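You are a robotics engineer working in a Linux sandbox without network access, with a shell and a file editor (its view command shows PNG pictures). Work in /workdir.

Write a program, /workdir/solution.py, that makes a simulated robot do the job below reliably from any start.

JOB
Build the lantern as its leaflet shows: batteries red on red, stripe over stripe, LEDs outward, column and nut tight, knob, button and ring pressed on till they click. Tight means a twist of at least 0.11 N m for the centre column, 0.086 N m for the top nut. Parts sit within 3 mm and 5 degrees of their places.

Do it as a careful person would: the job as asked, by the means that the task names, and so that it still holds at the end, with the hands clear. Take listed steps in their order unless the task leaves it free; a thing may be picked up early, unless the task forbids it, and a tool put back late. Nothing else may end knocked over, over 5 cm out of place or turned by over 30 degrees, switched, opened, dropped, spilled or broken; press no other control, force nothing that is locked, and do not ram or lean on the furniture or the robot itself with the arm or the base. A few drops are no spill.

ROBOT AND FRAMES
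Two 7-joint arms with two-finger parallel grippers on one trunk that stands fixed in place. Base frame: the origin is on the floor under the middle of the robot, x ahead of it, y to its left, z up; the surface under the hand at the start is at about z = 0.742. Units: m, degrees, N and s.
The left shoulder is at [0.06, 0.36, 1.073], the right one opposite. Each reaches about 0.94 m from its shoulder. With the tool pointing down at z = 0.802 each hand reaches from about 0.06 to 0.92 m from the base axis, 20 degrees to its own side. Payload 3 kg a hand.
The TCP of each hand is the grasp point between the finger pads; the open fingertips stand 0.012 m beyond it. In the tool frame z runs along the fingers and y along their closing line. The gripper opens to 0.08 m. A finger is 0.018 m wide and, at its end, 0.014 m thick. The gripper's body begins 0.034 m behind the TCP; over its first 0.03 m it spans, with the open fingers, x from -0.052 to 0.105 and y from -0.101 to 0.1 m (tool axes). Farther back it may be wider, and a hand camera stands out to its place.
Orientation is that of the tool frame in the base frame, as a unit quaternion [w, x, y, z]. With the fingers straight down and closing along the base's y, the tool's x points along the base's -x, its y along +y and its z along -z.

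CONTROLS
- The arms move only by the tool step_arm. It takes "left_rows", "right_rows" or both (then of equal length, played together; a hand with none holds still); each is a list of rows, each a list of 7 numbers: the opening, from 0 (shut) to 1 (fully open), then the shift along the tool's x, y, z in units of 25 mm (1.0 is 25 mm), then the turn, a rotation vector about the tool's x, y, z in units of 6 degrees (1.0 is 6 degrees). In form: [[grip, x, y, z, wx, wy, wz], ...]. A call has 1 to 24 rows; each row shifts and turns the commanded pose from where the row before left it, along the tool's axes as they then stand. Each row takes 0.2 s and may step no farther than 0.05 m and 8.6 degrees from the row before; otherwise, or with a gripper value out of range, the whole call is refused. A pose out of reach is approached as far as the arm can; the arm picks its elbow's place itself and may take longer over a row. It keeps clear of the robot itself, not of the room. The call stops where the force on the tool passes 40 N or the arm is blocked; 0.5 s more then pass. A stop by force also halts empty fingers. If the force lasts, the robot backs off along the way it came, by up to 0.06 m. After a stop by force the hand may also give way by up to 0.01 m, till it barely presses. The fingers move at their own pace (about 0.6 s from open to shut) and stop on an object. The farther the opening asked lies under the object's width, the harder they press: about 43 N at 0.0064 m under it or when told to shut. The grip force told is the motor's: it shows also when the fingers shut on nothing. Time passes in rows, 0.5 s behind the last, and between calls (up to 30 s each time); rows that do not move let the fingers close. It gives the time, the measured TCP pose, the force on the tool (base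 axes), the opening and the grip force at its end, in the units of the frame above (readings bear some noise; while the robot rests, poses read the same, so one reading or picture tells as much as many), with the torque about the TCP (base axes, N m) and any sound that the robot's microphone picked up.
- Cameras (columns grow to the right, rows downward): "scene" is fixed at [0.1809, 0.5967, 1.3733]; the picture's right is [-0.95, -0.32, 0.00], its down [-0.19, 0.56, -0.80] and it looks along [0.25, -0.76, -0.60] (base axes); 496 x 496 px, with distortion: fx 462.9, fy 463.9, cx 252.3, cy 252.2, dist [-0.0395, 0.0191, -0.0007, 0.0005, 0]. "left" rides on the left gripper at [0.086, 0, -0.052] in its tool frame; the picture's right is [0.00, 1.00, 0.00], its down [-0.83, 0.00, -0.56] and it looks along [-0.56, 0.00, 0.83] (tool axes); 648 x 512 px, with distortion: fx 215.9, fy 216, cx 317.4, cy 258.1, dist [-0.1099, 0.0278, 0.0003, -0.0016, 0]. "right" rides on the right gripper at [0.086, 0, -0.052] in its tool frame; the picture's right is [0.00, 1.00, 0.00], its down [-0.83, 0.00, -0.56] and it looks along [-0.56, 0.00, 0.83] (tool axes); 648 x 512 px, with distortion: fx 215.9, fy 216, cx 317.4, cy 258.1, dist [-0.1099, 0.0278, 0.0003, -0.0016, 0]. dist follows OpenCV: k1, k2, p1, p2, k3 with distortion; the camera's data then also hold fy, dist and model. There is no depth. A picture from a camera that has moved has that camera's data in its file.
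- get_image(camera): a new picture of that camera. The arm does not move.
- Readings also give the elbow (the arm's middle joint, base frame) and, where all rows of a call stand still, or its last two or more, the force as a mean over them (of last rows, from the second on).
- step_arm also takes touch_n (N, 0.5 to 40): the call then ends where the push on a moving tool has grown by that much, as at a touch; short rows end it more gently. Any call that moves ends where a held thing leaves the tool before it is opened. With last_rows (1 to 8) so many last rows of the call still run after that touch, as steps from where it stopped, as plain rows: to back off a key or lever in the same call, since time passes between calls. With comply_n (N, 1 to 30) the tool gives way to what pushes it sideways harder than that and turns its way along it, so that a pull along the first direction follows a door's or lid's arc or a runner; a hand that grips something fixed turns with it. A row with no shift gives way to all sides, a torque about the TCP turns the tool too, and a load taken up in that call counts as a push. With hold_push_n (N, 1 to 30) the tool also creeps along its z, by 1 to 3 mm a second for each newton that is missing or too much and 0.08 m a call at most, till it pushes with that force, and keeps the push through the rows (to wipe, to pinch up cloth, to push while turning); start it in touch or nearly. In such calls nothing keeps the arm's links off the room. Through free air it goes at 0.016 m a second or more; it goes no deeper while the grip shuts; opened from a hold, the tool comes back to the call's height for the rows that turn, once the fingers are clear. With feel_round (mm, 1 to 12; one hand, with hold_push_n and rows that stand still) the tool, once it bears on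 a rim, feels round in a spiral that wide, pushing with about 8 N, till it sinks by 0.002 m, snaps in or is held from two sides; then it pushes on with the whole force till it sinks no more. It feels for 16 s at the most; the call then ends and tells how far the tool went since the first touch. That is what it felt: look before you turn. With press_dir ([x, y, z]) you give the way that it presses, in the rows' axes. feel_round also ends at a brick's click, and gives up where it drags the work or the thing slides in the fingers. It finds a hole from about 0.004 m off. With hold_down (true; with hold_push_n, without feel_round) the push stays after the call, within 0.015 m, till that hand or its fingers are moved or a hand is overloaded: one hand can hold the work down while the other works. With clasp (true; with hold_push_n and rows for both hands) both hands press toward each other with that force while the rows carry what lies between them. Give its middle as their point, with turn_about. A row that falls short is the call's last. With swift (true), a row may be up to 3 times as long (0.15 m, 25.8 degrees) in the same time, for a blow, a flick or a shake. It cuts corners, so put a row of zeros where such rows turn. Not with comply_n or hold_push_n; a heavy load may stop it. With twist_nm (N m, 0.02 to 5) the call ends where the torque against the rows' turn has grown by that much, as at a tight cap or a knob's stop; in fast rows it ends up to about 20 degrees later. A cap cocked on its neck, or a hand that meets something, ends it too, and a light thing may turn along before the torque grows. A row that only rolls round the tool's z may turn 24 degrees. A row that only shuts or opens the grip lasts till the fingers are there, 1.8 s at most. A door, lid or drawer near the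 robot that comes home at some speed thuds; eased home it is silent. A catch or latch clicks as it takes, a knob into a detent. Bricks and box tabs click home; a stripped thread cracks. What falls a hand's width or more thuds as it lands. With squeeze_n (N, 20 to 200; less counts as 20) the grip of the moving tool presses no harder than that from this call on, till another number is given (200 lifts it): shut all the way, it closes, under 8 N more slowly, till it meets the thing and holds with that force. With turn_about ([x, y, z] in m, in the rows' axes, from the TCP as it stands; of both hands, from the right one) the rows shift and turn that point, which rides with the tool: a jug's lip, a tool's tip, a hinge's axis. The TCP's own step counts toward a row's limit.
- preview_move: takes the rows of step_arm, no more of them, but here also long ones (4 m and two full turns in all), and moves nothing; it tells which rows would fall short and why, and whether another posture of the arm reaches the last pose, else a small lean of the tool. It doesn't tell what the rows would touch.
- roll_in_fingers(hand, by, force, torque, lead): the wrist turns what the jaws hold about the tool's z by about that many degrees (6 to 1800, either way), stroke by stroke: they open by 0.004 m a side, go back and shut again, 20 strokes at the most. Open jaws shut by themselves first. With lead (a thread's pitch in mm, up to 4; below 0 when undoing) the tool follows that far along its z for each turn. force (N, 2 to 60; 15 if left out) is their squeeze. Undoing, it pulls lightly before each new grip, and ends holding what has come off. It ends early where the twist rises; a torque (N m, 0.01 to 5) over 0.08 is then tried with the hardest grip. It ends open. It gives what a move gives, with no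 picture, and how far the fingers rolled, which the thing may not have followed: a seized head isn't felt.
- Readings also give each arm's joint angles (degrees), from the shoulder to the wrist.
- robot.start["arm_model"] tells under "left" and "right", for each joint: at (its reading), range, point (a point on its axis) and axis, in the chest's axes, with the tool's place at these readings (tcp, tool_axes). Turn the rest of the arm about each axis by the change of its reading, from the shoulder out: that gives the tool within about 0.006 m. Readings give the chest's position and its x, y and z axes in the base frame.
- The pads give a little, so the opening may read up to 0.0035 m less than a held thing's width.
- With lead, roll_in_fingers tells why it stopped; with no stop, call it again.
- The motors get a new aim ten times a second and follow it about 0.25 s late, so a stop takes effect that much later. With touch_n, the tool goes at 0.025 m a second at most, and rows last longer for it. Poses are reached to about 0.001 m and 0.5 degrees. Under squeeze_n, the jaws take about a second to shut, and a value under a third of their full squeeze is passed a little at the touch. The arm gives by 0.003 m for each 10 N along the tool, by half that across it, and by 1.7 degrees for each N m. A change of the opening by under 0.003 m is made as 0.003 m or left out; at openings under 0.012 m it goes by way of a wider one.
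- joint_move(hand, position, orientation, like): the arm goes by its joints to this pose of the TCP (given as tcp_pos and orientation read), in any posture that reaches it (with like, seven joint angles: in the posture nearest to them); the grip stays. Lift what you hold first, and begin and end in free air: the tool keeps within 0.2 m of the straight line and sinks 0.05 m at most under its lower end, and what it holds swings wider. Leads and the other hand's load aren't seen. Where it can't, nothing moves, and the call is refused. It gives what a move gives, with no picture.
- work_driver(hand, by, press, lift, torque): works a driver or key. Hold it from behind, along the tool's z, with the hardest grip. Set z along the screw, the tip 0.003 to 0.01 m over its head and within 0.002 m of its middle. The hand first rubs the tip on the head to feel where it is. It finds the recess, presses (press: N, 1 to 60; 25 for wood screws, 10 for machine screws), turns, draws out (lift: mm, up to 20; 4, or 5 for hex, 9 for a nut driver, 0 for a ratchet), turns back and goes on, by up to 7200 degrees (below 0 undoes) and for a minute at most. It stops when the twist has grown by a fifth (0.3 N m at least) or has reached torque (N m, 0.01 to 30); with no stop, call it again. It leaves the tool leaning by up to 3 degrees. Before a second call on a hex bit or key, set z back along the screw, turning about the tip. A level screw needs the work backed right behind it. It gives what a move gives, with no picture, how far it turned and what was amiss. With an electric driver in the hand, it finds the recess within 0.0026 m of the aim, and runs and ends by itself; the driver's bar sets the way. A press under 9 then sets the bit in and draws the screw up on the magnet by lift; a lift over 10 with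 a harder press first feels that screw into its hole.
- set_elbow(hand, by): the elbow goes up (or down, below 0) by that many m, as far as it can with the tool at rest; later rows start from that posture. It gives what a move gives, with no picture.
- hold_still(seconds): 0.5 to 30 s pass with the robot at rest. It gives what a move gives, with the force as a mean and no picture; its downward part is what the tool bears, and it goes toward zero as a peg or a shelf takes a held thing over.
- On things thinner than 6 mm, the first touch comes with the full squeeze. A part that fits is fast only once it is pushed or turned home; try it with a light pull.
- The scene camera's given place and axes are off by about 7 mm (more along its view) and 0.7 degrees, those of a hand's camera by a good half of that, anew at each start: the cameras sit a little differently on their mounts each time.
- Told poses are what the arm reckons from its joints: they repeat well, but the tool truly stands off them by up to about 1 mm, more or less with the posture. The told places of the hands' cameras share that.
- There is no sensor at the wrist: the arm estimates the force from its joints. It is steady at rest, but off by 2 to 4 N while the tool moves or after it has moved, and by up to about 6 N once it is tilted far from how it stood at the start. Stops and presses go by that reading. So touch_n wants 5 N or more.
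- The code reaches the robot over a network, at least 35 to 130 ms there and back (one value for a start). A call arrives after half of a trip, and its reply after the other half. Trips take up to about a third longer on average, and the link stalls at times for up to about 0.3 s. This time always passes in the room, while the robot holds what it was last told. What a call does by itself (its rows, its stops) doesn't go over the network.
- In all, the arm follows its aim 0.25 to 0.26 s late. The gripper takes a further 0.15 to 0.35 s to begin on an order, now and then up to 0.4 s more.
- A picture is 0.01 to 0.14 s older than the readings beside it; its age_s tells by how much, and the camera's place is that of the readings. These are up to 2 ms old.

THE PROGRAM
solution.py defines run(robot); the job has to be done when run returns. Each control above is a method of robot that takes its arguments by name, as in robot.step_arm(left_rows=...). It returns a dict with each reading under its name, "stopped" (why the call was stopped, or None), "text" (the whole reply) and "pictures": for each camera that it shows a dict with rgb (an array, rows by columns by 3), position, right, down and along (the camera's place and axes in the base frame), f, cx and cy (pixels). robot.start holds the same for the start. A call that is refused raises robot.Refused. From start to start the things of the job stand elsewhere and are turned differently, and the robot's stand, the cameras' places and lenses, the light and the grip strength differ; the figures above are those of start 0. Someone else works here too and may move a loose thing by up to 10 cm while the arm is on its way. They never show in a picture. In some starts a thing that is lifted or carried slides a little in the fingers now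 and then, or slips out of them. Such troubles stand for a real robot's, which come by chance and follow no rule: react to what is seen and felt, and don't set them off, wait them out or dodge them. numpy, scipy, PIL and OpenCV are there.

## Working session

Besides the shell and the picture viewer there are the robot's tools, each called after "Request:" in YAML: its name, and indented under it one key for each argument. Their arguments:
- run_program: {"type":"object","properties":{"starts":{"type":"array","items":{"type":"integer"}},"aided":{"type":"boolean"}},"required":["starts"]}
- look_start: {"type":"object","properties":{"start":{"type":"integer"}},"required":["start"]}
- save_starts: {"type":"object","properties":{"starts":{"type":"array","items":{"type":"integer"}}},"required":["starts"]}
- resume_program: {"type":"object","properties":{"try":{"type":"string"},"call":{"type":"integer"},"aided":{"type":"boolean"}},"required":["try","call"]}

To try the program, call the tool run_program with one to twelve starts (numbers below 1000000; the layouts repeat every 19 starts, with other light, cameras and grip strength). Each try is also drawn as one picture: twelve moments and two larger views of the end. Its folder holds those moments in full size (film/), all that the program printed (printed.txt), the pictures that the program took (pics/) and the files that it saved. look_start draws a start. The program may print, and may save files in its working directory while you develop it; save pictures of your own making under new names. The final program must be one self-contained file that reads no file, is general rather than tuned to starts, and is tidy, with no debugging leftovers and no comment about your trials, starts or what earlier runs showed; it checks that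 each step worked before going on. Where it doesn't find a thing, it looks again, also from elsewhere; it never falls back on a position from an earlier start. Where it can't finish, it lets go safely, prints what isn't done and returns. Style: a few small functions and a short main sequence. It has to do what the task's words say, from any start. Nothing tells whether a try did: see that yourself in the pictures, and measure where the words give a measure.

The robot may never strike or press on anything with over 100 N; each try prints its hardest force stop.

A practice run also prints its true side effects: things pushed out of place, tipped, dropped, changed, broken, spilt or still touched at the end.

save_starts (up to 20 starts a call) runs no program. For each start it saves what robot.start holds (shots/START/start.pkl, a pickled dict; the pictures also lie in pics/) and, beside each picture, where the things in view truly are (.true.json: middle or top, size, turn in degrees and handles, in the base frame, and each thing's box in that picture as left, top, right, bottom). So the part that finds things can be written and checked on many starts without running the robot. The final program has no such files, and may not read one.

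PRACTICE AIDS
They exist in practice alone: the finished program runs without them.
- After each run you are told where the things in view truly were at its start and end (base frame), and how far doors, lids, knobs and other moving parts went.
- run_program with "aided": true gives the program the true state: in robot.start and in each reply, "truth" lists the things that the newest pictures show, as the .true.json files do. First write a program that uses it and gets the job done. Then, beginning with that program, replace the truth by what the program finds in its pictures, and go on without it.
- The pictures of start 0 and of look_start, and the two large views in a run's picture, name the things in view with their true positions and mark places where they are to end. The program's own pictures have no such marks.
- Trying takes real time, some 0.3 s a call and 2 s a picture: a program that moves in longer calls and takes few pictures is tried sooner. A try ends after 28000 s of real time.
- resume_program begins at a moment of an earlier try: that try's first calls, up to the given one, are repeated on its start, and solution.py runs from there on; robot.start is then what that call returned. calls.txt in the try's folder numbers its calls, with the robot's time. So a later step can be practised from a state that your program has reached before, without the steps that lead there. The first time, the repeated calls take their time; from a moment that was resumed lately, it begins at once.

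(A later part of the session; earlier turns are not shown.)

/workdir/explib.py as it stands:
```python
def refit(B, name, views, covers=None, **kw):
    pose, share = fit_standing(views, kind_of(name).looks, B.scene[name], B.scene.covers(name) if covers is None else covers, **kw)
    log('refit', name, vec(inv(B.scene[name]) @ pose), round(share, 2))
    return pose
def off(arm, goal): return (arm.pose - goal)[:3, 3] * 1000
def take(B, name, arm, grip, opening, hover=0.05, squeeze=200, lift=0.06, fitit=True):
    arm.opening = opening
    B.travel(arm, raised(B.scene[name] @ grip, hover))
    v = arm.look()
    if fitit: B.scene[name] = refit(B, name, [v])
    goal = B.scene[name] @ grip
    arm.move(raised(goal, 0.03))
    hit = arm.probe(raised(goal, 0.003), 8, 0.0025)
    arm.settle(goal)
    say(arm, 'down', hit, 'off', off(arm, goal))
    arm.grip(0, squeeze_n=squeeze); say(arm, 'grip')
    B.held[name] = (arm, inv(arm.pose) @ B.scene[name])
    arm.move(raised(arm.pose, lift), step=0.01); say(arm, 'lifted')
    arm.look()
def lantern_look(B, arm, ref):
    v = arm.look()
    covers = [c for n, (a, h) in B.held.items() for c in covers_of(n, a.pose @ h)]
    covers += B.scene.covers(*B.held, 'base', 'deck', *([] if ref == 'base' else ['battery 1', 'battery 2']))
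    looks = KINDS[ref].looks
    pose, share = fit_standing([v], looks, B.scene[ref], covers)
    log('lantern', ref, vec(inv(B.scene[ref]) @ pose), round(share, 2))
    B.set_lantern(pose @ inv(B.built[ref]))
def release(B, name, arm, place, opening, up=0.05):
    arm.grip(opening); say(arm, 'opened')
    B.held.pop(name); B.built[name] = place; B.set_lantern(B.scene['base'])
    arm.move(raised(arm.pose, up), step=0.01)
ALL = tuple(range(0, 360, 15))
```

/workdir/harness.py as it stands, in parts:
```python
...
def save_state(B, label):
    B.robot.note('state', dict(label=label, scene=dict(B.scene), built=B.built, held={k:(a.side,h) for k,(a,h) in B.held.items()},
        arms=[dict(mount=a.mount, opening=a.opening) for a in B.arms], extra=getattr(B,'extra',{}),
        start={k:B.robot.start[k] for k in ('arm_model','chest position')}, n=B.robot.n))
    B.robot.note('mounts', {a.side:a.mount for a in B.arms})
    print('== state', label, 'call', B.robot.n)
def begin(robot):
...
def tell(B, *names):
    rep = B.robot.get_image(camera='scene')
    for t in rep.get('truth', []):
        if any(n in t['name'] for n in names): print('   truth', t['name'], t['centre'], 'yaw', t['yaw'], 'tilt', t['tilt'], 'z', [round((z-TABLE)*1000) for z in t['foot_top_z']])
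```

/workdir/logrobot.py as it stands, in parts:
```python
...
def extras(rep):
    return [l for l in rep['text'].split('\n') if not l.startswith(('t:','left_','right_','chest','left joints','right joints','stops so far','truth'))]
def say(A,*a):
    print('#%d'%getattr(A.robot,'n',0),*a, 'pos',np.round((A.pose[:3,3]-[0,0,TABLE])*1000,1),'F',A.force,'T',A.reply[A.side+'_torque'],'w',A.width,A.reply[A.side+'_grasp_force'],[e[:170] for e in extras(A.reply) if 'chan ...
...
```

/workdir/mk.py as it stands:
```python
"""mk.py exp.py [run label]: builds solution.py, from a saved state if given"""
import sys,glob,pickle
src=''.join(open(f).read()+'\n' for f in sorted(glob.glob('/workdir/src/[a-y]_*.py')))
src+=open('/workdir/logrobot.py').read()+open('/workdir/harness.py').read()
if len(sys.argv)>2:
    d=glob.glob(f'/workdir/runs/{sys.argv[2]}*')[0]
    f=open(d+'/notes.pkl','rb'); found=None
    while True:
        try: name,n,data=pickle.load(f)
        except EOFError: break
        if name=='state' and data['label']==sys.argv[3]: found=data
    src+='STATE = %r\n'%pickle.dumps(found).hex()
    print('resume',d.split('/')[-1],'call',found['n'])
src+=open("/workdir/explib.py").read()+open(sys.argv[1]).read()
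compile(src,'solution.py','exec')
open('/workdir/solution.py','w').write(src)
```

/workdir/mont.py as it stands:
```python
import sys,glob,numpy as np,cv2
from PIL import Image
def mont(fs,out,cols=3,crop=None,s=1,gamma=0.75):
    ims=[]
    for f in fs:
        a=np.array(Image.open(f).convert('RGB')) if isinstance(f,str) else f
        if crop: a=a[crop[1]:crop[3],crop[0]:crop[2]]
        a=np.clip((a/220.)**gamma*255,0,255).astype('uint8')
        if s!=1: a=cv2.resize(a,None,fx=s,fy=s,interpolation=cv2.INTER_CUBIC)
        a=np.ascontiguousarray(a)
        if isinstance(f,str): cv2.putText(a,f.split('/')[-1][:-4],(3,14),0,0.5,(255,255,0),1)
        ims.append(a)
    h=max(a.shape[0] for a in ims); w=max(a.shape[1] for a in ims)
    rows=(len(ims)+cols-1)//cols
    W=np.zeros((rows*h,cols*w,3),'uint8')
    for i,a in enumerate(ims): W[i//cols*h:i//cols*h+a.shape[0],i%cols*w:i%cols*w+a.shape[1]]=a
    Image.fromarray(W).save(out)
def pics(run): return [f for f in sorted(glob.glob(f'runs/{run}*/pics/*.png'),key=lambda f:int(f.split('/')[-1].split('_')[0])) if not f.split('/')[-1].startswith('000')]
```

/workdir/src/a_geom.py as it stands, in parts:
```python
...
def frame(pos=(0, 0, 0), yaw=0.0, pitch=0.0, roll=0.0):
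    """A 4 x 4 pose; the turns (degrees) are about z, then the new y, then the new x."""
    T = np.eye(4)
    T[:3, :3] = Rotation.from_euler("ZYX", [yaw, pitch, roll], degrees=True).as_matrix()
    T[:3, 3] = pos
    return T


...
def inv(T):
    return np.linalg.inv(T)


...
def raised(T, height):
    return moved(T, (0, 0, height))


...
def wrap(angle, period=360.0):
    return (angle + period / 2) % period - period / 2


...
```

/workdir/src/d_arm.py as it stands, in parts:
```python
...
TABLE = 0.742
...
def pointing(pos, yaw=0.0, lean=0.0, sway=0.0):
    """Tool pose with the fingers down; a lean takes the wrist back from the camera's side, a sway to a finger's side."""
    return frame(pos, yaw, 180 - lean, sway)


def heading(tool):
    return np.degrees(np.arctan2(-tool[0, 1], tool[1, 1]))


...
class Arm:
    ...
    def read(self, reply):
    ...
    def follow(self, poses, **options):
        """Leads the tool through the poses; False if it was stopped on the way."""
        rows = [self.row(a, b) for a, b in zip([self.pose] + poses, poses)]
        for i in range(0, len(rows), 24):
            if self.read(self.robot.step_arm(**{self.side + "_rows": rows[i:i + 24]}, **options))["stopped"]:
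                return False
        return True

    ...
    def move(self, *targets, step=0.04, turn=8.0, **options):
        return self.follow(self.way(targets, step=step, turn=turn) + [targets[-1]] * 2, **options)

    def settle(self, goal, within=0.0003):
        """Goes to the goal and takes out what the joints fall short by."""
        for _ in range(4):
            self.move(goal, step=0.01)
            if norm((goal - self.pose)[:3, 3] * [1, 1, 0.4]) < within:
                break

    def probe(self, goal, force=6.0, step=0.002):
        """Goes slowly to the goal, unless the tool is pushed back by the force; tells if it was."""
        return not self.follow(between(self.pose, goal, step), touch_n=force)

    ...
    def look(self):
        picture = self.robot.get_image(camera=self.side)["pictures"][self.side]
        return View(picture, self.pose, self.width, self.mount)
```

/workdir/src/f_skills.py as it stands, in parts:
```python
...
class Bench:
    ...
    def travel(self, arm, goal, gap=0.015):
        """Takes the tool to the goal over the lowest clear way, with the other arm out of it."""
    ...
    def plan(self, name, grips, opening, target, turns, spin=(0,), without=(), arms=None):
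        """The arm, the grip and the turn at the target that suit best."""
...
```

View /workdir/tmp/a.png

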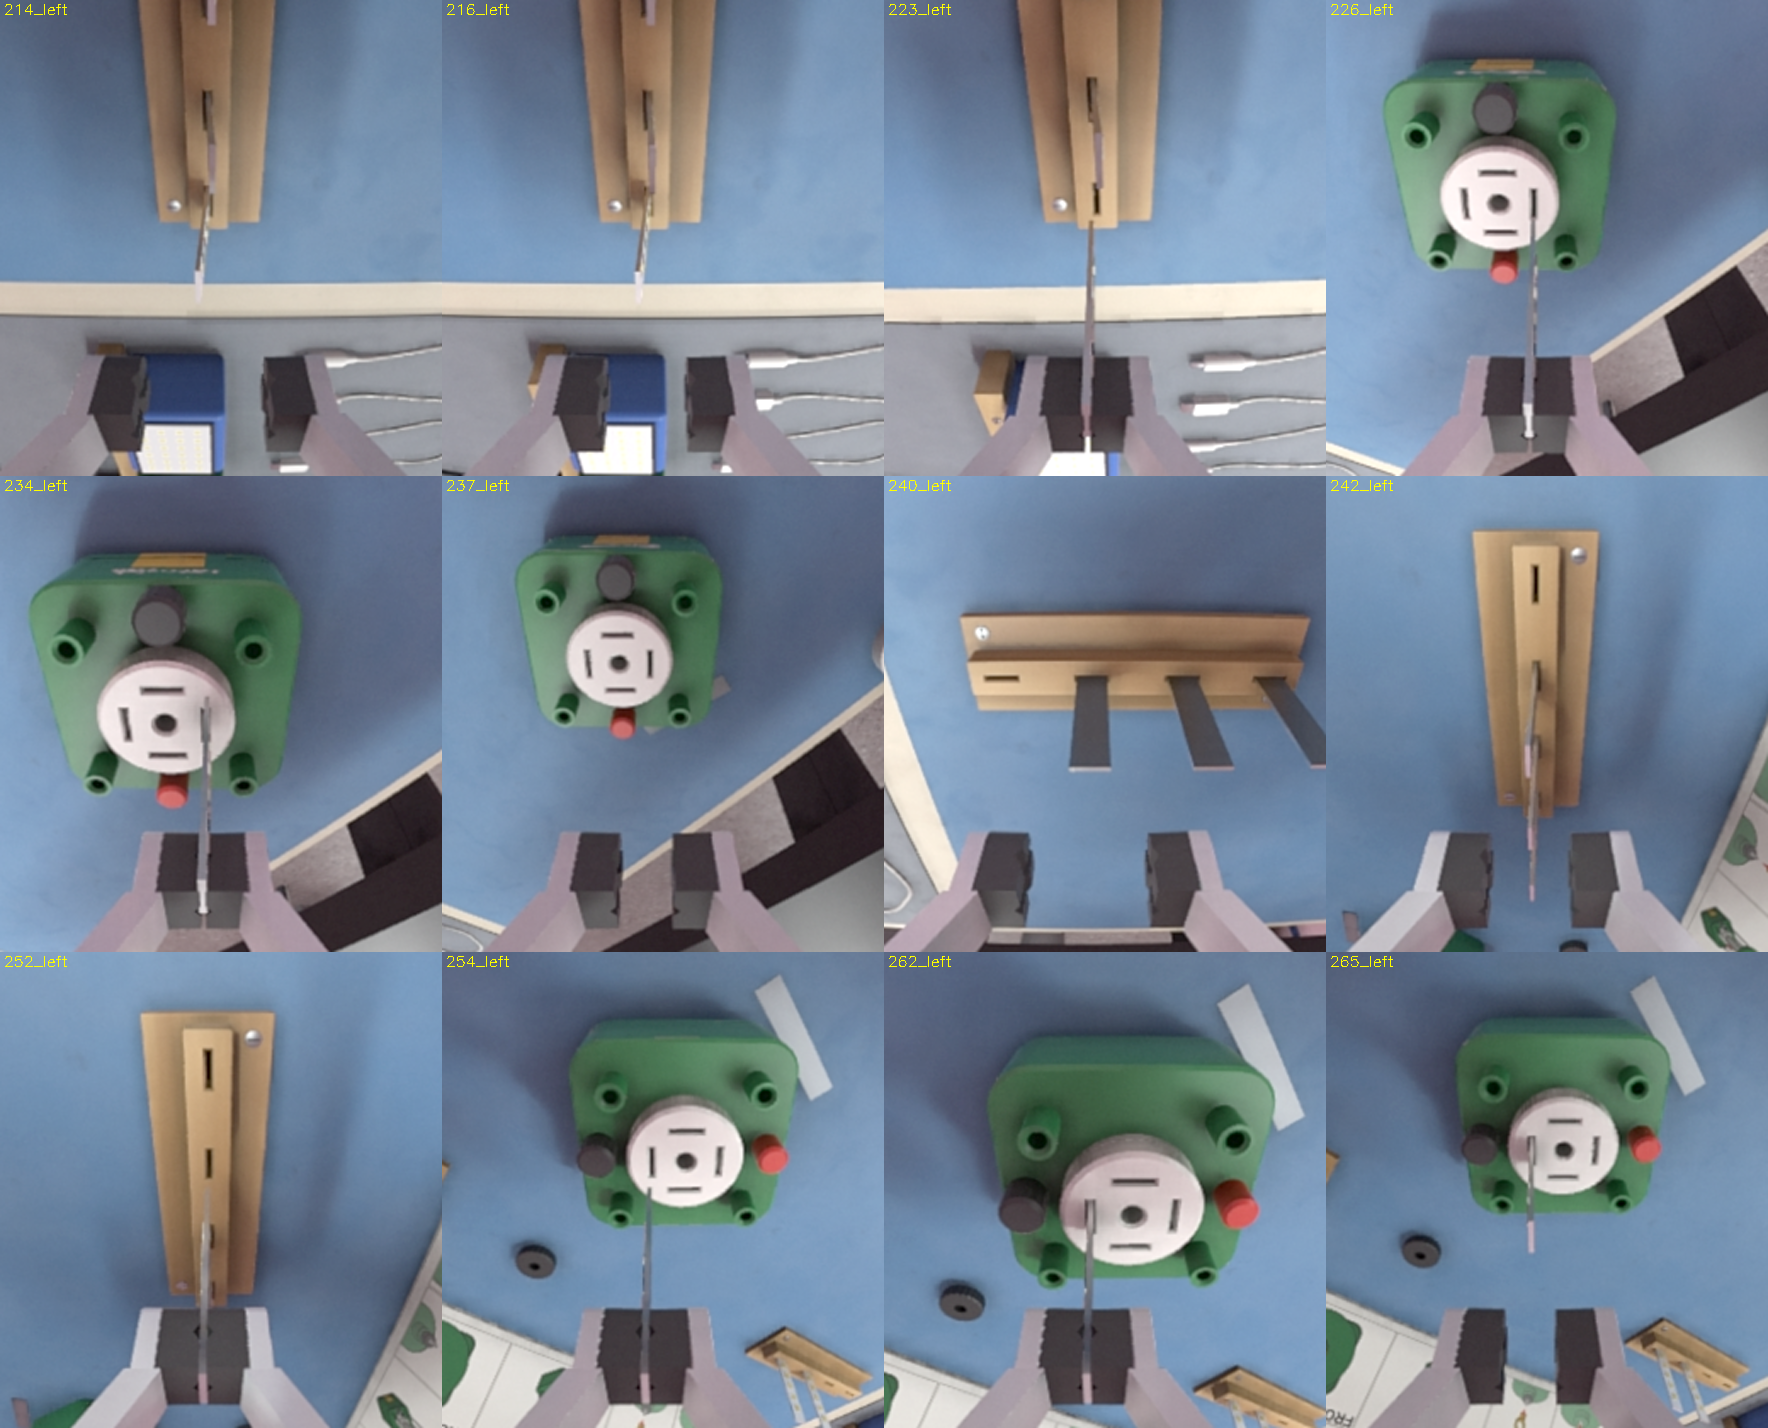

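```bash
cd /workdir && python3 - <<'E'
s=open('explib.py').read()
s=s.replace("    if fitit: B.scene[name] = refit(B, name, [v])\n","""    rack = 'board rack' if 'board' in name else 'rod rack' if name.startswith(('rod', 'column')) else None
    if rack:
        pose = refit(B, rack, [v], []); B.scene[name] = pose @ inv(B.scene[rack]) @ B.scene[name]
    elif fitit: B.scene[name] = refit(B, name, [v])
""")
open('explib.py','w').write(s)
E
cat > e4.py <<'E'
def run(robot):
    B = begin(robot)
    for k in range(4):
        name = f'board {k+1}'
        place = frame(yaw=90 * k) @ frame((-0.015, 0, 0.050))
        grips = [pointing((0, 0, 0.064), yaw) for yaw in (90, -90)]
        arm, grip, a, b = B.plan(name, grips, 0.014, B.scene['base'] @ place, (0,), without=('deck', 'base'))
        take(B, name, arm, grip, 0.02, lift=0.04)
        goal = lambda: B.scene['base'] @ place @ inv(B.held[name][1])
        B.travel(arm, raised(goal(), 0.04))
        lantern_look(B, arm, 'deck')
        arm.move(raised(goal(), 0.025)); arm.settle(raised(goal(), 0.014))
        hit = arm.probe(raised(goal(), -0.008), 6, 0.001); say(arm, 'in', hit, off(arm, goal()))
        release(B, name, arm, place, 0.013)
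    tell(B, 'led'); save_state(B, 'boards')
    name = 'column'; place = frame((0, 0, 0.0065))
    arm, grip, a, b = B.plan(name, [pointing((0, 0, 0.160))], 0.02, B.scene['base'] @ place, ALL, ALL)
    B.scene[name] = B.scene[name] @ frame(yaw=a); place = place @ frame(yaw=b)
    take(B, name, arm, grip, 0.025, lift=0.05)
    goal = lambda: B.scene['base'] @ place @ inv(B.held[name][1])
    B.travel(arm, raised(goal(), 0.125))
    lantern_look(B, arm, 'deck')
    arm.settle(raised(goal(), 0.075)); lantern_look(B, arm, 'deck')
    arm.settle(raised(goal(), 0.060)); say(arm, 'over', off(arm, goal())); save_state(B, 'column over')
    hit = arm.probe(raised(goal(), -0.004), 6, 0.0015); say(arm, 'in', hit, off(arm, goal()))
    arm.look(); tell(B, 'column', 'base'); save_state(B, 'column in')
    for k in range(3):
        arm.read(B.robot.roll_in_fingers(hand=arm.side, by=720, force=15, torque=0.15, lead=1.0)); say(arm, 'roll', off(arm, goal())); print(extras(arm.reply))
        tell(B, 'column', 'base')
    arm.look()
E
python3 mk.py e4.py 013 pressed
```

```text
resume 013_start17 call 178
```

Request:
resume_program:
  try: "013_start17"
  call: 178
  aided: true

```text
start 17: the program ran to its end; ended at 586 s after 111 calls; force stops 0; side effects: none; picture: runs/014_start17/film.png
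truly, at the start (base frame, m): lantern base middle [0.517, -0.094, 0.752], turned 40.0 degrees; battery middle [0.698, 0.176, 0.759], turned -100.0 degrees; battery middle [0.492, -0.22, 0.759], turned 138.0 degrees; lantern deck middle [0.481, 0.153, 0.768], turned 136.0 degrees; led board middle [0.641, 0.268, 0.783], turned -90.0 degrees; led board middle [0.639, 0.226, 0.783], turned -90.0 degrees; led board middle [0.639, 0.184, 0.783], turned -90.0 degrees; led board middle [0.639, 0.142, 0.783], turned -90.0 degrees; guard rod middle [0.665, -0.21, 0.794], turned -90.0 degrees; guard rod middle [0.665, -0.252, 0.794], turned -90.0 degrees; guard rod middle [0.665, -0.294, 0.794], turned -90.0 degrees; guard rod middle [0.665, -0.336, 0.794], turned -90.0 degrees; board retainer middle [0.367, -0.21, 0.749], turned 106.0 degrees; clear globe middle [0.607, -0.413, 0.788], turned 100.0 degrees; lantern hood middle [0.403, -0.413, 0.756], turned 104.0 degrees; dimmer knob middle [0.693, 0.03, 0.749], turned 35.0 degrees
truly, at the end (base frame, m): lantern base middle [0.516, -0.095, 0.752], turned 31.0 degrees; lantern deck middle [0.516, -0.094, 0.778], turned 31.0 degrees; led board middle [0.505, -0.101, 0.827], turned -59.0 degrees; led board middle [0.523, -0.105, 0.827], turned 31.0 degrees; led board middle [0.53, -0.085, 0.827], turned 121.0 degrees; led board middle [0.508, -0.08, 0.827], turned -149.0 degrees; guard rod middle [0.665, -0.21, 0.794], turned -90.0 degrees; guard rod middle [0.665, -0.252, 0.794], turned -90.0 degrees; guard rod middle [0.665, -0.294, 0.794], turned -90.0 degrees; guard rod middle [0.665, -0.336, 0.794], turned -90.0 degrees; board retainer middle [0.367, -0.21, 0.749], turned 106.0 degrees; clear globe middle [0.607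, -0.413, 0.788], turned 100.0 degrees; lantern hood middle [0.403, -0.413, 0.756], turned 104.0 degrees; dimmer knob middle [0.537, -0.129, 0.795], turned 23.0 degrees; switch button middle [0.495, -0.06, 0.795], turned 93.0 degrees; centre column middle [0.516, -0.095, 0.837], turned -76.0 degrees
 28.5 
#256 opened pos [509.1 -84.4 114.1] F [-0.8 -2.3  0.3] T [0.17, -0.07, -0.16] w 0.0125 0.0 
   truth led board [0.508, -0.106, 0.827] yaw -50.0 tilt 0 z [50, 120]
   truth led board [0.529, -0.107, 0.827] yaw 40.0 tilt 0 z [50, 120]
   truth led board [0.53, -0.086, 0.827] yaw 130.0 tilt 0 z [50, 120]
   truth led board [0.51, -0.084, 0.827] yaw -140.0 tilt 0 z [50, 120]
== state boards call 258
plan column right 1.4 [  0.   0. 160.   0. 180.   0.] (0, 345)
refit rod rack [ 0.12 -2.42  0.    0.    0.    0.12] 0.86
#264 down False off [ 0.04 -0.12 -0.6 ] pos [ 666.  -383.   165.4] F [-1.2 -1.6  1.5] T [0.03, -0.11, -0.01] w 0.0245 0.1 
#265 grip pos [ 666.  -383.   165.4] F [-1.2 -1.5  1.5] T [0.05, -0.1, -0.01] w 0.0076 27.9 
#266 lifted pos [ 665.9 -382.6  215.6] F [ 0.  -3.7 -0.1] T [0.34, 0.05, 0.01] w 0.0076 27.8 
lantern deck [ 0.76 -0.32  0.    0.    0.   -0.04] 0.8
lantern deck [-0.61  0.39  0.    0.    0.    0.01] 0.76
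#278 over [ 0.33  1.06 59.2 ] pos [519.4 -95.  225.1] F [-0.2 -1.6  1.2] T [-0.01, -0.11, 0.11] w 0.0076 27.9 
== state column over call 278
#280 in True [0.63 0.36 5.5 ] pos [519.7 -95.7 171.4] F [-2.1 -2.1  0.6] T [-0.03, -0.12, -0.12] w 0.0076 28.2 
   truth lantern base [0.519, -0.096, 0.752] yaw 40.0 tilt 0 z [0, 20]
   truth centre column [0.519, -0.096, 0.842] yaw -65.0 tilt 0 z [12, 188]
== state column in call 282
#283 roll [-1.57  1.56  3.6 ] pos [517.5 -94.5 169.5] F [ 0.2 -2.7  2.4] T [0.27, 0.08, 0.05] w 0.0146 0.1 ['fingers rolled: 720.0', 'strokes: 6']
['fingers rolled: 720.0', 'strokes: 6']
   truth lantern base [0.518, -0.094, 0.752] yaw 35.0 tilt 0 z [0, 20]
   truth centre column [0.518, -0.094, 0.839] yaw -65.0 tilt 0 z [9, 185]
#285 roll [-1.27  2.26  1.3 ] pos [517.8 -93.8 167.2] F [-1.6 -2.7  1.7] T [0.23, -0.14, -0.04] w 0.0146 0.2 ['fingers rolled: 720.0', 'strokes: 6']
['fingers rolled: 720.0', 'strokes: 6']
   truth lantern base [0.517, -0.096, 0.752] yaw 33.0 tilt 0 z [0, 20]
   truth centre column [0.517, -0.096, 0.837] yaw -64.0 tilt 0 z [7, 183]
#287 roll [-0.37  1.56  0.7 ] pos [518.7 -94.5 166.6] F [ 0.1 -1.3 -0.4] T [0.17, -0.03, 0.02] w 0.0144 0.0 ['fingers rolled: 12.0', 'strokes: 2', 'stopped: the twist at the wrist rose to the torque asked for']
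['fingers rolled: 12.0', 'strokes: 2', 'stopped: the twist at the wrist rose to the torque asked for']
   truth lantern base [0.516, -0.095, 0.752] yaw 31.0 tilt 0 z [0, 20]
   truth centre column [0.516, -0.095, 0.837] yaw -76.0 tilt 0 z [7, 183]
```

```bash
cd /workdir && grep -E "refit|lantern| in " runs/014_start17/printed.txt | head -16| cut -c1-160 && python3 -c "
from mont import *
p=pics('014'); print(len(p)); p=[f for f in p if 'scene' not in f]; mont(p[-6:],'tmp/a.png',3,(170,100,470,420),1.9)"
```

```text
refit board rack [ 0.84  0.04  0.    0.    0.   -0.04] 0.96
lantern deck [ 0.19 -2.93  0.    0.    0.    0.07] 0.83
#195 in True [ 0.05 -0.02  0.2 ] pos [ 507.4 -106.4  113.8] F [-2.   2.5 -0.5] T [-0.26, -0.2, 0.21] w 0.0015 27.8 
refit board rack [ 0.51  0.74  0.    0.    0.   -0.1 ] 0.97
lantern deck [-1.09  0.1   0.    0.    0.    0.34] 0.83
#215 in True [ 0.68 -0.5  -0.  ] pos [ 528.4 -109.1  114.3] F [ 1.4  0.7 -0.4] T [0.17, 0.13, 0.27] w 0.0009 28.0 
refit board rack [ 0.96 -1.08  0.    0.    0.   -0.12] 0.97
lantern deck [ 0.98  1.53  0.    0.    0.   -0.23] 0.86
#235 in True [-0.6   0.05  0.1 ] pos [528.5 -85.8 114.4] F [0.9 1.3 0.3] T [-0.1, -0.05, 0.08] w 0.0009 27.7 
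refit board rack [ 1.51  0.46  0.    0.    0.   -0.08] 0.96
lantern deck [ 0.4  -1.2   0.    0.    0.    0.15] 0.8
#255 in True [0.07 0.38 0.4 ] pos [509.1 -84.4 114.2] F [-0.7 -2.3  0.2] T [0.16, -0.08, -0.16] w 0.0015 28.5 
refit rod rack [ 0.12 -2.42  0.    0.    0.    0.12] 0.86
lantern deck [ 0.76 -0.32  0.    0.    0.   -0.04] 0.8
lantern deck [-0.61  0.39  0.    0.    0.    0.01] 0.76
#280 in True [0.63 0.36 5.5 ] pos [519.7 -95.7 171.4] F [-2.1 -2.1  0.6] T [-0.03, -0.12, -0.12] w 0.0076 28.2 
24
```

View /workdir/tmp/a.png

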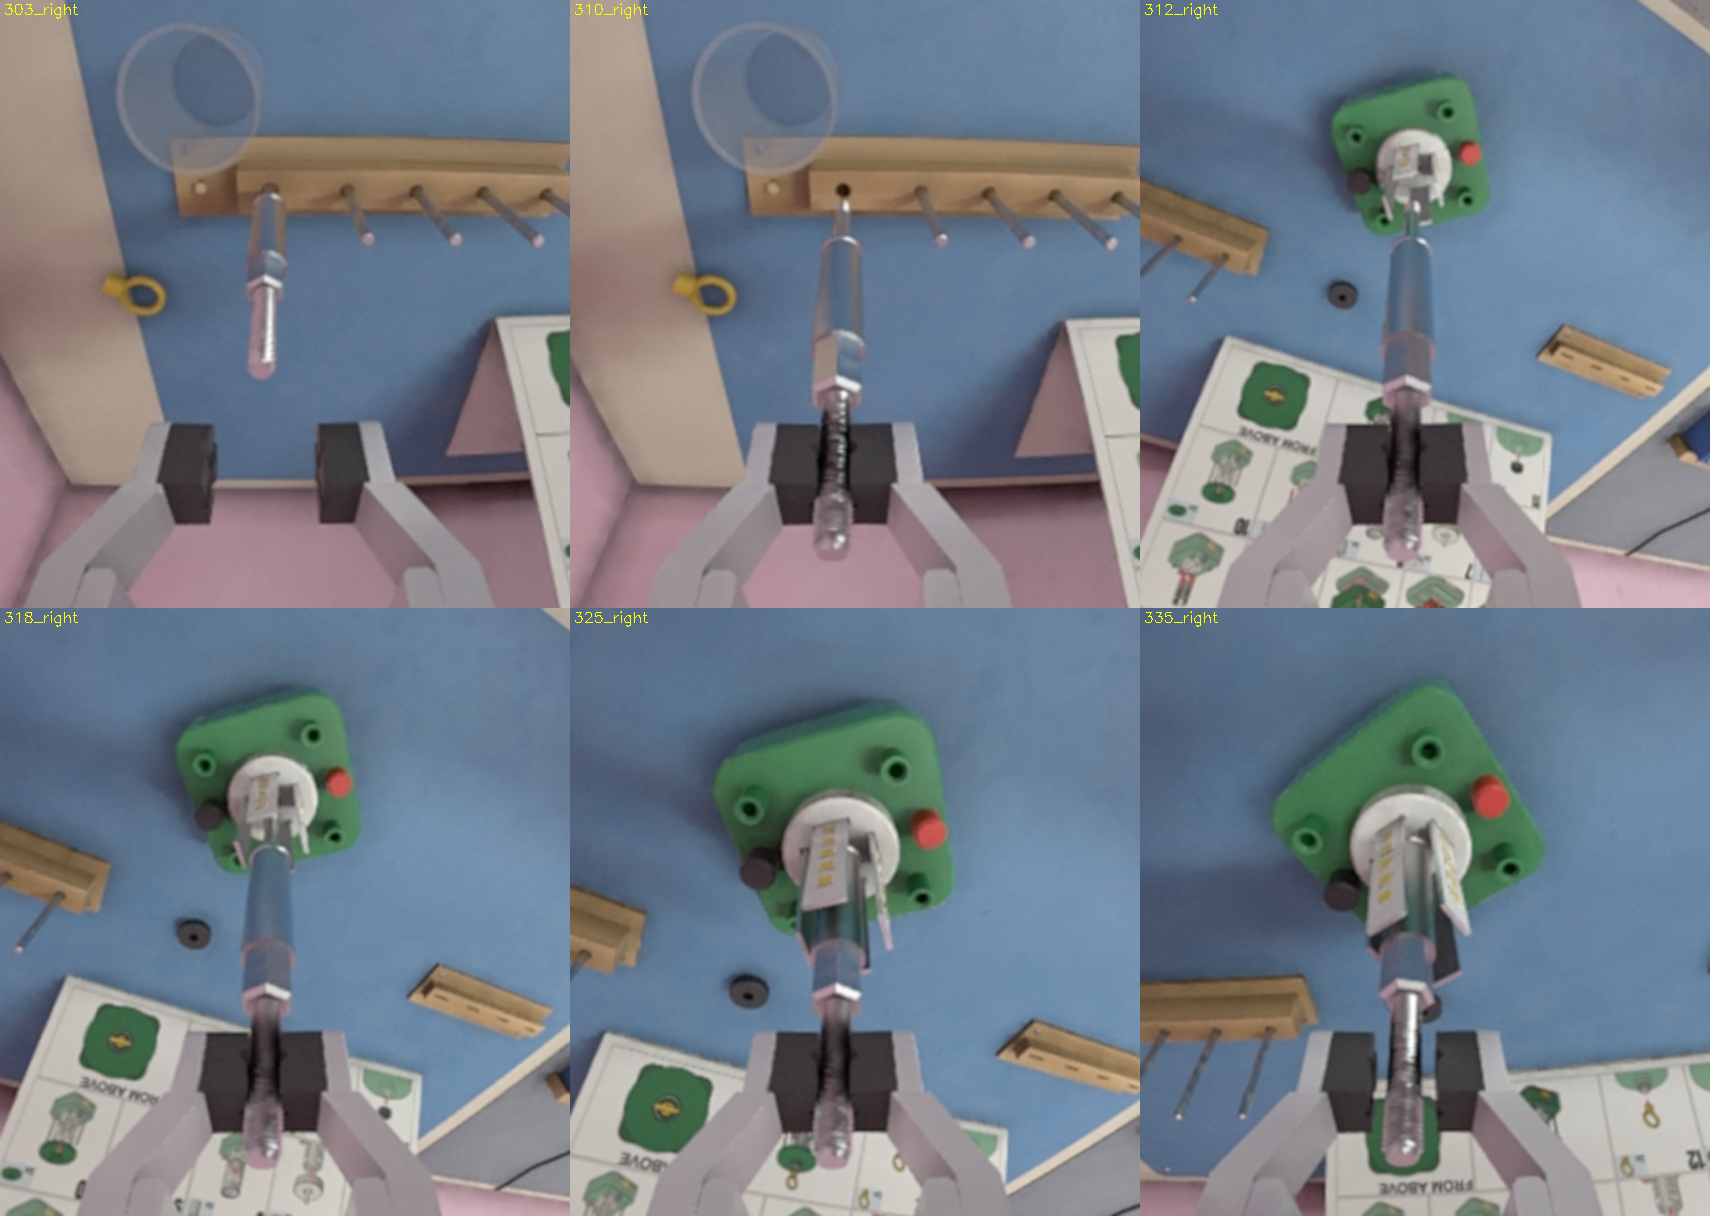

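```bash
cd /workdir && cat >> explib.py <<'E'
def yaws(B, *names):
    rep = B.robot.get_image(camera='scene')
    print('   truth', [(t['name'][-6:], t['centre'][:2], t['yaw'], t['tilt'], round((t['foot_top_z'][0]-TABLE)*1000)) for t in rep.get('truth', []) if any(n in t['name'] for n in names)])
def roll(B, arm, **kw):
    t = arm.reply['t']; arm.read(B.robot.roll_in_fingers(hand=arm.side, **kw))
    print('roll', kw, 'dt %.0f' % (arm.reply['t'] - t), 'head %.0f' % heading(arm.pose), 'q7', arm.joints[6], (arm.pose[:3, 3] - [0, 0, TABLE]) * 1000, 'Tz', arm.reply[arm.side + '_torque'][2], extras(arm.reply))
E
cat > e5.py <<'E'
def run(robot):
    B = begin(robot); arm = B.arms[1]; print(heading(arm.pose), arm.joints)
    roll(B, arm, by=1800, force=15, torque=0.05, lead=1.25); yaws(B, 'column', 'base')
    for tq in (0.05, 0.08, 0.11, 0.15, 0.15, 0.2, 0.25, 0.3, 0.4):
        roll(B, arm, by=60, force=15, torque=tq, lead=1.25); yaws(B, 'column', 'base')
E
python3 mk.py e5.py 014 "column in"
```

```text
resume 014_start17 call 282
```

Request:
resume_program:
  try: "014_start17"
  call: 282
  aided: true

```text
start 17: the program ran to its end; ended at 664 s after 20 calls; force stops 0; side effects: none; picture: runs/015_start17/film.png
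truly, at the start (base frame, m): lantern base middle [0.517, -0.094, 0.752], turned 40.0 degrees; battery middle [0.698, 0.176, 0.759], turned -100.0 degrees; battery middle [0.492, -0.22, 0.759], turned 138.0 degrees; lantern deck middle [0.481, 0.153, 0.768], turned 136.0 degrees; led board middle [0.641, 0.268, 0.783], turned -90.0 degrees; led board middle [0.639, 0.226, 0.783], turned -90.0 degrees; led board middle [0.639, 0.184, 0.783], turned -90.0 degrees; led board middle [0.639, 0.142, 0.783], turned -90.0 degrees; guard rod middle [0.665, -0.21, 0.794], turned -90.0 degrees; guard rod middle [0.665, -0.252, 0.794], turned -90.0 degrees; guard rod middle [0.665, -0.294, 0.794], turned -90.0 degrees; guard rod middle [0.665, -0.336, 0.794], turned -90.0 degrees; board retainer middle [0.367, -0.21, 0.749], turned 106.0 degrees; clear globe middle [0.607, -0.413, 0.788], turned 100.0 degrees; lantern hood middle [0.403, -0.413, 0.756], turned 104.0 degrees; dimmer knob middle [0.693, 0.03, 0.749], turned 35.0 degrees
truly, at the end (base frame, m): lantern base middle [0.519, -0.095, 0.752], turned 31.0 degrees; lantern deck middle [0.519, -0.095, 0.778], turned 32.0 degrees; led board middle [0.508, -0.102, 0.827], turned -58.0 degrees; led board middle [0.525, -0.106, 0.827], turned 32.0 degrees; led board middle [0.533, -0.086, 0.827], turned 122.0 degrees; led board middle [0.512, -0.084, 0.827], turned -148.0 degrees; guard rod middle [0.665, -0.21, 0.794], turned -90.0 degrees; guard rod middle [0.665, -0.252, 0.794], turned -90.0 degrees; guard rod middle [0.665, -0.294, 0.794], turned -90.0 degrees; guard rod middle [0.665, -0.336, 0.794], turned -90.0 degrees; board retainer middle [0.367, -0.21, 0.749], turned 106.0 degrees; clear globe middle [0.607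, -0.413, 0.788], turned 100.0 degrees; lantern hood middle [0.403, -0.413, 0.756], turned 104.0 degrees; dimmer knob middle [0.539, -0.129, 0.795], turned 23.0 degrees; switch button middle [0.498, -0.061, 0.795], turned 94.0 degrees; centre column middle [0.519, -0.095, 0.837], turned 13.0 degrees
25.542460411817235 [ 39.5  10.6  -9.5 130.9   2.7  38.8   2.5]
roll {'by': 1800, 'force': 15, 'torque': 0.05, 'lead': 1.25} dt 68 head -76 q7 105.8 [518.4 -94.8 168.1] Tz -0.09 ['fingers rolled: 821.0', 'strokes: 8']
   truth [('n base', [0.518, -0.095], 32.0, 0, 0), ('column', [0.518, -0.095], -166.0, 0, 9)]
roll {'by': 60, 'force': 15, 'torque': 0.05, 'lead': 1.25} dt 22 head -16 q7 47.0 [517.9 -95.  167.5] Tz 0.01 ['fingers rolled: 60.0', 'strokes: 2']
   truth [('n base', [0.518, -0.095], 32.0, 0, 0), ('column', [0.518, -0.095], 135.0, 0, 9)]
roll {'by': 60, 'force': 15, 'torque': 0.08, 'lead': 1.25} dt 14 head -15 q7 46.3 [519.2 -95.1 167.4] Tz -0.12 ['fingers rolled: 60.0', 'strokes: 2']
   truth [('n base', [0.518, -0.095], 32.0, 0, 0), ('column', [0.518, -0.095], 74.0, 0, 9)]
roll {'by': 60, 'force': 15, 'torque': 0.11, 'lead': 1.25} dt 13 head -14 q7 45.5 [518.1 -94.5 167.3] Tz -0.1 ['fingers rolled: 60.0', 'strokes: 2']
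   truth [('n base', [0.518, -0.095], 32.0, 0, 0), ('column', [0.518, -0.095], 14.0, 0, 9)]
roll {'by': 60, 'force': 15, 'torque': 0.15, 'lead': 1.25} dt 14 head -13 q7 44.2 [518.6 -95.1 167.1] Tz 0.07 ['fingers rolled: 60.0', 'strokes: 2']
   truth [('n base', [0.518, -0.095], 32.0, 0, 0), ('column', [0.518, -0.095], -46.0, 0, 8)]
roll {'by': 60, 'force': 15, 'torque': 0.15, 'lead': 1.25} dt 7 head -73 q7 103.5 [518.4 -95.  166.8] Tz -0.08 ['fingers rolled: 60.0', 'strokes: 1']
   truth [('n base', [0.518, -0.095], 32.0, 0, 0), ('column', [0.518, -0.095], -106.0, 0, 8)]
roll {'by': 60, 'force': 15, 'torque': 0.2, 'lead': 1.25} dt 13 head -72 q7 102.6 [518.6 -95.2 166.4] Tz 0.08 ['fingers rolled: 60.0', 'strokes: 1']
   truth [('n base', [0.518, -0.095], 32.0, 0, 0), ('column', [0.518, -0.095], -166.0, 0, 8)]
roll {'by': 60, 'force': 15, 'torque': 0.25, 'lead': 1.25} dt 13 head -71 q7 101.4 [518.7 -95.6 166.2] Tz -0.04 ['fingers rolled: 60.0', 'strokes: 1']
   truth [('n base', [0.518, -0.095], 32.0, 0, 0), ('column', [0.518, -0.095], 134.0, 0, 8)]
roll {'by': 60, 'force': 15, 'torque': 0.3, 'lead': 1.25} dt 13 head -70 q7 100.5 [519.2 -95.6 166. ] Tz -0.08 ['fingers rolled: 60.0', 'strokes: 1']
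   truth [('n base', [0.519, -0.095], 32.0, 0, 0), ('column', [0.519, -0.095], 73.0, 0, 7)]
roll {'by': 60, 'force': 15, 'torque': 0.4, 'lead': 1.25} dt 13 head -69 q7 99.6 [518.8 -95.4 165.8] Tz 0.04 ['fingers rolled: 60.0', 'strokes: 1']
   truth [('n base', [0.519, -0.095], 31.0, 0, 0), ('column', [0.519, -0.095], 13.0, 0, 7)]
```

```bash
cd /workdir && cat > e5.py <<'E'
def run(robot):
    B = begin(robot); arm = B.arms[1]
    for _ in range(4):
        roll(B, arm, by=720, force=15, torque=0.05, lead=1.25)
        if 'stopped:' in arm.reply['text']: break
    yaws(B, 'column', 'base'); save_state(B, 'seated')
    for tq in (0.08, 0.11, 0.15, 0.15, 0.2, 0.25, 0.3, 0.4):
        roll(B, arm, by=60, force=15, torque=tq, lead=1.25); yaws(B, 'column', 'base')
E
python3 mk.py e5.py 014 "column in"
```

```text
resume 014_start17 call 282
```

Request:
resume_program:
  try: "014_start17"
  call: 282
  aided: true

```text
start 17: the program ran to its end; ended at 726 s after 20 calls; force stops 0; side effects: none; picture: runs/016_start17/film.png
truly, at the start (base frame, m): lantern base middle [0.517, -0.094, 0.752], turned 40.0 degrees; battery middle [0.698, 0.176, 0.759], turned -100.0 degrees; battery middle [0.492, -0.22, 0.759], turned 138.0 degrees; lantern deck middle [0.481, 0.153, 0.768], turned 136.0 degrees; led board middle [0.641, 0.268, 0.783], turned -90.0 degrees; led board middle [0.639, 0.226, 0.783], turned -90.0 degrees; led board middle [0.639, 0.184, 0.783], turned -90.0 degrees; led board middle [0.639, 0.142, 0.783], turned -90.0 degrees; guard rod middle [0.665, -0.21, 0.794], turned -90.0 degrees; guard rod middle [0.665, -0.252, 0.794], turned -90.0 degrees; guard rod middle [0.665, -0.294, 0.794], turned -90.0 degrees; guard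 rod middle [0.665, -0.336, 0.794], turned -90.0 degrees; board retainer middle [0.367, -0.21, 0.749], turned 106.0 degrees; clear globe middle [0.607, -0.413, 0.788], turned 100.0 degrees; lantern hood middle [0.403, -0.413, 0.756], turned 104.0 degrees; dimmer knob middle [0.693, 0.03, 0.749], turned 35.0 degrees
truly, at the end (base frame, m): lantern base middle [0.518, -0.098, 0.752], turned -103.0 degrees; lantern deck middle [0.519, -0.098, 0.778], turned -102.0 degrees; led board middle [0.523, -0.081, 0.827], turned 168.0 degrees; led board middle [0.502, -0.094, 0.827], turned -102.0 degrees; led board middle [0.515, -0.114, 0.827], turned -12.0 degrees; led board middle [0.531, -0.101, 0.827], turned 78.0 degrees; guard rod middle [0.665, -0.21, 0.794], turned -90.0 degrees; guard rod middle [0.665, -0.252, 0.794], turned -90.0 degrees; guard rod middle [0.665, -0.294, 0.794], turned -90.0 degrees; guard rod middle [0.665, -0.336, 0.794], turned -90.0 degrees; board retainer middle [0.367, -0.21, 0.749], turned 106.0 degrees; clear globe middle [0.607, -0.413, 0.788], turned 100.0 degrees; lantern hood middle [0.403, -0.413, 0.756], turned 104.0 degrees; dimmer knob middle [0.48, -0.089, 0.795], turned -111.0 degrees; switch button middle [0.558, -0.106, 0.795], turned -40.0 degrees; centre column middle [0.518, -0.098, 0.837], turned 144.0 degrees
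 'lead': 1.25} dt 66 head 25 q7 7.7 [518.9 -95.  166. ] Tz 0.01 ['fingers rolled: 720.0', 'strokes: 7']
roll {'by': 720, 'force': 15, 'torque': 0.05, 'lead': 1.25} dt 12 head 17 q7 15.9 [518.7 -95.  165.9] Tz -0.06 ['fingers rolled: 2.0', 'strokes: 2', 'stopped: the twist at the wrist rose to the torque asked for']
   truth [('n base', [0.519, -0.095], 32.0, 0, 0), ('column', [0.519, -0.095], -70.0, 0, 7)]
== state seated call 286
roll {'by': 60, 'force': 15, 'torque': 0.08, 'lead': 1.25} dt 12 head 13 q7 19.7 [518.4 -95.1 165.9] Tz -0.06 ['fingers rolled: 2.0', 'strokes: 2', 'stopped: the twist at the wrist rose to the torque asked for']
   truth [('n base', [0.519, -0.095], 32.0, 0, 0), ('column', [0.519, -0.095], -69.0, 0, 7)]
roll {'by': 60, 'force': 15, 'torque': 0.11, 'lead': 1.25} dt 12 head -1 q7 34.1 [519.3 -95.  165.7] Tz -0.07 ['fingers rolled: 2.0', 'strokes: 2', 'stopped: the twist at the wrist rose to the torque asked for']
   truth [('n base', [0.519, -0.095], 31.0, 0, 0), ('column', [0.519, -0.095], -76.0, 0, 7)]
roll {'by': 60, 'force': 15, 'torque': 0.15, 'lead': 1.25} dt 15 head -63 q7 95.3 [519.7 -94.9 166.4] Tz 0.04 ['fingers rolled: 60.0', 'strokes: 3']
   truth [('n base', [0.523, -0.097], 26.0, 0, 0), ('column', [0.523, -0.097], -83.0, 0, 7)]
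roll {'by': 60, 'force': 15, 'torque': 0.15, 'lead': 1.25} dt 14 head -62 q7 94.2 [519.4 -95.6 166.5] Tz -0.05 ['fingers rolled: 60.0', 'strokes: 1']
   truth [('n base', [0.521, -0.098], -1.0, 0, 0), ('column', [0.521, -0.098], -113.0, 0, 7)]
roll {'by': 60, 'force': 15, 'torque': 0.2, 'lead': 1.25} dt 13 head -68 q7 99.0 [519.8 -95.9 166.2] Tz -0.04 ['fingers rolled: 60.0', 'strokes: 1']
   truth [('n base', [0.522, -0.1], -23.0, 0, 0), ('column', [0.522, -0.1], -136.0, 0, 7)]
roll {'by': 60, 'force': 15, 'torque': 0.25, 'lead': 1.25} dt 13 head -66 q7 98.3 [520.1 -95.9 166. ] Tz -0.04 ['fingers rolled: 60.0', 'strokes: 1']
   truth [('n base', [0.521, -0.101], -49.0, 0, 0), ('column', [0.521, -0.101], -162.0, 0, 7)]
roll {'by': 60, 'force': 15, 'torque': 0.3, 'lead': 1.25} dt 14 head -65 q7 97.4 [519.3 -96.4 165.8] Tz 0.08 ['fingers rolled: 60.0', 'strokes: 1']
   truth [('n base', [0.52, -0.099], -99.0, 0, 0), ('column', [0.52, -0.099], 148.0, 0, 7)]
roll {'by': 60, 'force': 15, 'torque': 0.4, 'lead': 1.25} dt 14 head -64 q7 96.5 [518.4 -97.3 165.5] Tz -0.09 ['fingers rolled: 60.0', 'strokes: 1']
   truth [('n base', [0.518, -0.098], -103.0, 0, 0), ('column', [0.518, -0.098], 144.0, 0, 7)]
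```

```bash
cd /workdir && cat >> explib.py <<'E'
def turn(B, arm, by, per=2.0, **kw):
    h = heading(arm.pose); n = int(abs(by) / per)
    ok = arm.follow([arm.pose @ frame(yaw=by * (k + 1) / n) for k in range(n)], **kw)
    say(arm, 'turn', kw, 'by %.1f' % wrap(h - heading(arm.pose)), ok)
E
cat > e6.py <<'E'
def run(robot):
    B = begin(robot); arm = B.arms[1]
    arm.grip(0.024)
    hit = arm.probe(raised(arm.pose, -0.024), 6, 0.001); say(arm, 'palm', hit); arm.look()
    arm.grip(0); say(arm, 'hex'); arm.look(); yaws(B, 'column', 'base'); save_state(B, 'hex')
    arm.follow([arm.pose] * 4, hold_push_n=14); say(arm, 'push')
    for tq in (0.05, 0.1, 0.1, 0.15, 0.2, 0.3):
        turn(B, arm, 40, hold_push_n=14, twist_nm=tq); yaws(B, 'column', 'base')
        turn(B, arm, -2, hold_push_n=14)
    arm.look()
E
python3 mk.py e6.py 016 seated
```

```text
resume 016_start17 call 286
```

Request:
resume_program:
  try: "016_start17"
  call: 286
  aided: true

```text
start 17: the program ran to its end; ended at 649 s after 26 calls; force stops 0; side effects: lantern column is still touched; picture: runs/017_start17/film.png
truly, at the start (base frame, m): lantern base middle [0.517, -0.094, 0.752], turned 40.0 degrees; battery middle [0.698, 0.176, 0.759], turned -100.0 degrees; battery middle [0.492, -0.22, 0.759], turned 138.0 degrees; lantern deck middle [0.481, 0.153, 0.768], turned 136.0 degrees; led board middle [0.641, 0.268, 0.783], turned -90.0 degrees; led board middle [0.639, 0.226, 0.783], turned -90.0 degrees; led board middle [0.639, 0.184, 0.783], turned -90.0 degrees; led board middle [0.639, 0.142, 0.783], turned -90.0 degrees; guard rod middle [0.665, -0.21, 0.794], turned -90.0 degrees; guard rod middle [0.665, -0.252, 0.794], turned -90.0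 degrees; guard rod middle [0.665, -0.294, 0.794], turned -90.0 degrees; guard rod middle [0.665, -0.336, 0.794], turned -90.0 degrees; board retainer middle [0.367, -0.21, 0.749], turned 106.0 degrees; clear globe middle [0.607, -0.413, 0.788], turned 100.0 degrees; lantern hood middle [0.403, -0.413, 0.756], turned 104.0 degrees; dimmer knob middle [0.693, 0.03, 0.749], turned 35.0 degrees
truly, at the end (base frame, m): lantern base middle [0.52, -0.092, 0.752], turned 30.0 degrees; lantern deck middle [0.52, -0.092, 0.778], turned 30.0 degrees; led board middle [0.508, -0.099, 0.827], turned -60.0 degrees; led board middle [0.526, -0.103, 0.827], turned 30.0 degrees; led board middle [0.534, -0.083, 0.827], turned 120.0 degrees; led board middle [0.513, -0.081, 0.827], turned -150.0 degrees; guard rod middle [0.665, -0.21, 0.794], turned -90.0 degrees; guard rod middle [0.665, -0.252, 0.794], turned -90.0 degrees; guard rod middle [0.665, -0.294, 0.794], turned -90.0 degrees; guard rod middle [0.665, -0.336, 0.794], turned -90.0 degrees; board retainer middle [0.367, -0.21, 0.749], turned 106.0 degrees; clear globe middle [0.607, -0.413, 0.788], turned 100.0 degrees; lantern hood middle [0.403, -0.413, 0.756], turned 104.0 degrees; dimmer knob middle [0.54, -0.127, 0.795], turned 21.0 degrees; switch button middle [0.5, -0.057, 0.795], turned 92.0 degrees; centre column middle [0.52, -0.092, 0.837], turned -98.0 degrees
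mount asked; the commanded pose is now the measured one']
   truth [('n base', [0.519, -0.095], 32.0, 0, 0), ('column', [0.519, -0.095], -78.0, 0, 7)]
#296 turn {'hold_push_n': 14} by -2.1 True pos [519.7 -94.5 148.3] F [-2.9 -2.6  9. ] T [0.0, 0.14, -0.2] w 0.012 28.1 
#297 turn {'hold_push_n': 14, 'twist_nm': 0.1} by 0.6 False pos [519.6 -94.5 148.3] F [-0.9 -2.2  0.9] T [0.11, -0.13, -0.15] w 0.012 28.5 ['stopped in row 2 (right hand): the torque grew by the amount asked; the commanded pose is now the measured one']
   truth [('n base', [0.519, -0.095], 32.0, 0, 0), ('column', [0.519, -0.095], -77.0, 0, 7)]
#299 turn {'hold_push_n': 14} by -2.1 True pos [519.9 -94.2 148.3] F [-6.6 -7.1 13.3] T [0.21, -0.02, -0.12] w 0.012 27.9 
#300 turn {'hold_push_n': 14, 'twist_nm': 0.1} by 3.7 False pos [519.7 -94.4 148.2] F [-0.8 -2.   0.5] T [0.18, -0.04, 0.04] w 0.012 28.3 ['stopped in row 3 (right hand): the torque grew by the amount asked; the commanded pose is now the measured one']
   truth [('n base', [0.519, -0.095], 32.0, 0, 0), ('column', [0.519, -0.095], -78.0, 0, 7)]
#302 turn {'hold_push_n': 14} by -2.1 True pos [519.8 -94.3 148.2] F [-4.7 -4.1 11.8] T [0.11, 0.0, -0.07] w 0.012 28.1 
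#303 turn {'hold_push_n': 14, 'twist_nm': 0.15} by 8.1 False pos [519.9 -94.2 148.2] F [-0.5 -2.2  0.5] T [0.11, -0.07, -0.07] w 0.012 28.7 ['stopped in row 6 (right hand): the torque grew by the amount asked; the commanded pose is now the measured one']
   truth [('n base', [0.519, -0.094], 32.0, 0, 0), ('column', [0.519, -0.094], -84.0, 0, 7)]
#305 turn {'hold_push_n': 14} by -2.0 True pos [520.  -94.1 148.2] F [-5.3 -3.5 14.5] T [-0.03, 0.06, 0.0] w 0.012 28.0 
#306 turn {'hold_push_n': 14, 'twist_nm': 0.2} by 5.5 False pos [520.3 -94.3 148.5] F [-2.4 -2.7  2.2] T [0.18, -0.19, -0.04] w 0.0122 28.4 ['stopped in row 4 (right hand): the torque grew by the amount asked; the commanded pose is now the measured one']
   truth [('n base', [0.519, -0.094], 32.0, 0, 0), ('column', [0.519, -0.094], -87.0, 0, 7)]
#308 turn {'hold_push_n': 14} by -1.6 True pos [520.6 -94.1 148.5] F [-4.9 -5.  10.5] T [0.04, -0.1, -0.07] w 0.012 28.2 
#309 turn {'hold_push_n': 14, 'twist_nm': 0.3} by 39.5 True pos [521.5 -93.8 148.4] F [-1.4 -4.1 10.3] T [0.23, -0.03, 0.2] w 0.0139 27.5 
   truth [('n base', [0.52, -0.092], 30.0, 0, 0), ('column', [0.52, -0.092], -98.0, 0, 7)]
#311 turn {'hold_push_n': 14} by -1.7 True pos [521.5 -93.7 148.3] F [-2.  -5.5 13.4] T [0.11, 0.33, -0.16] w 0.0137 28.1
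```

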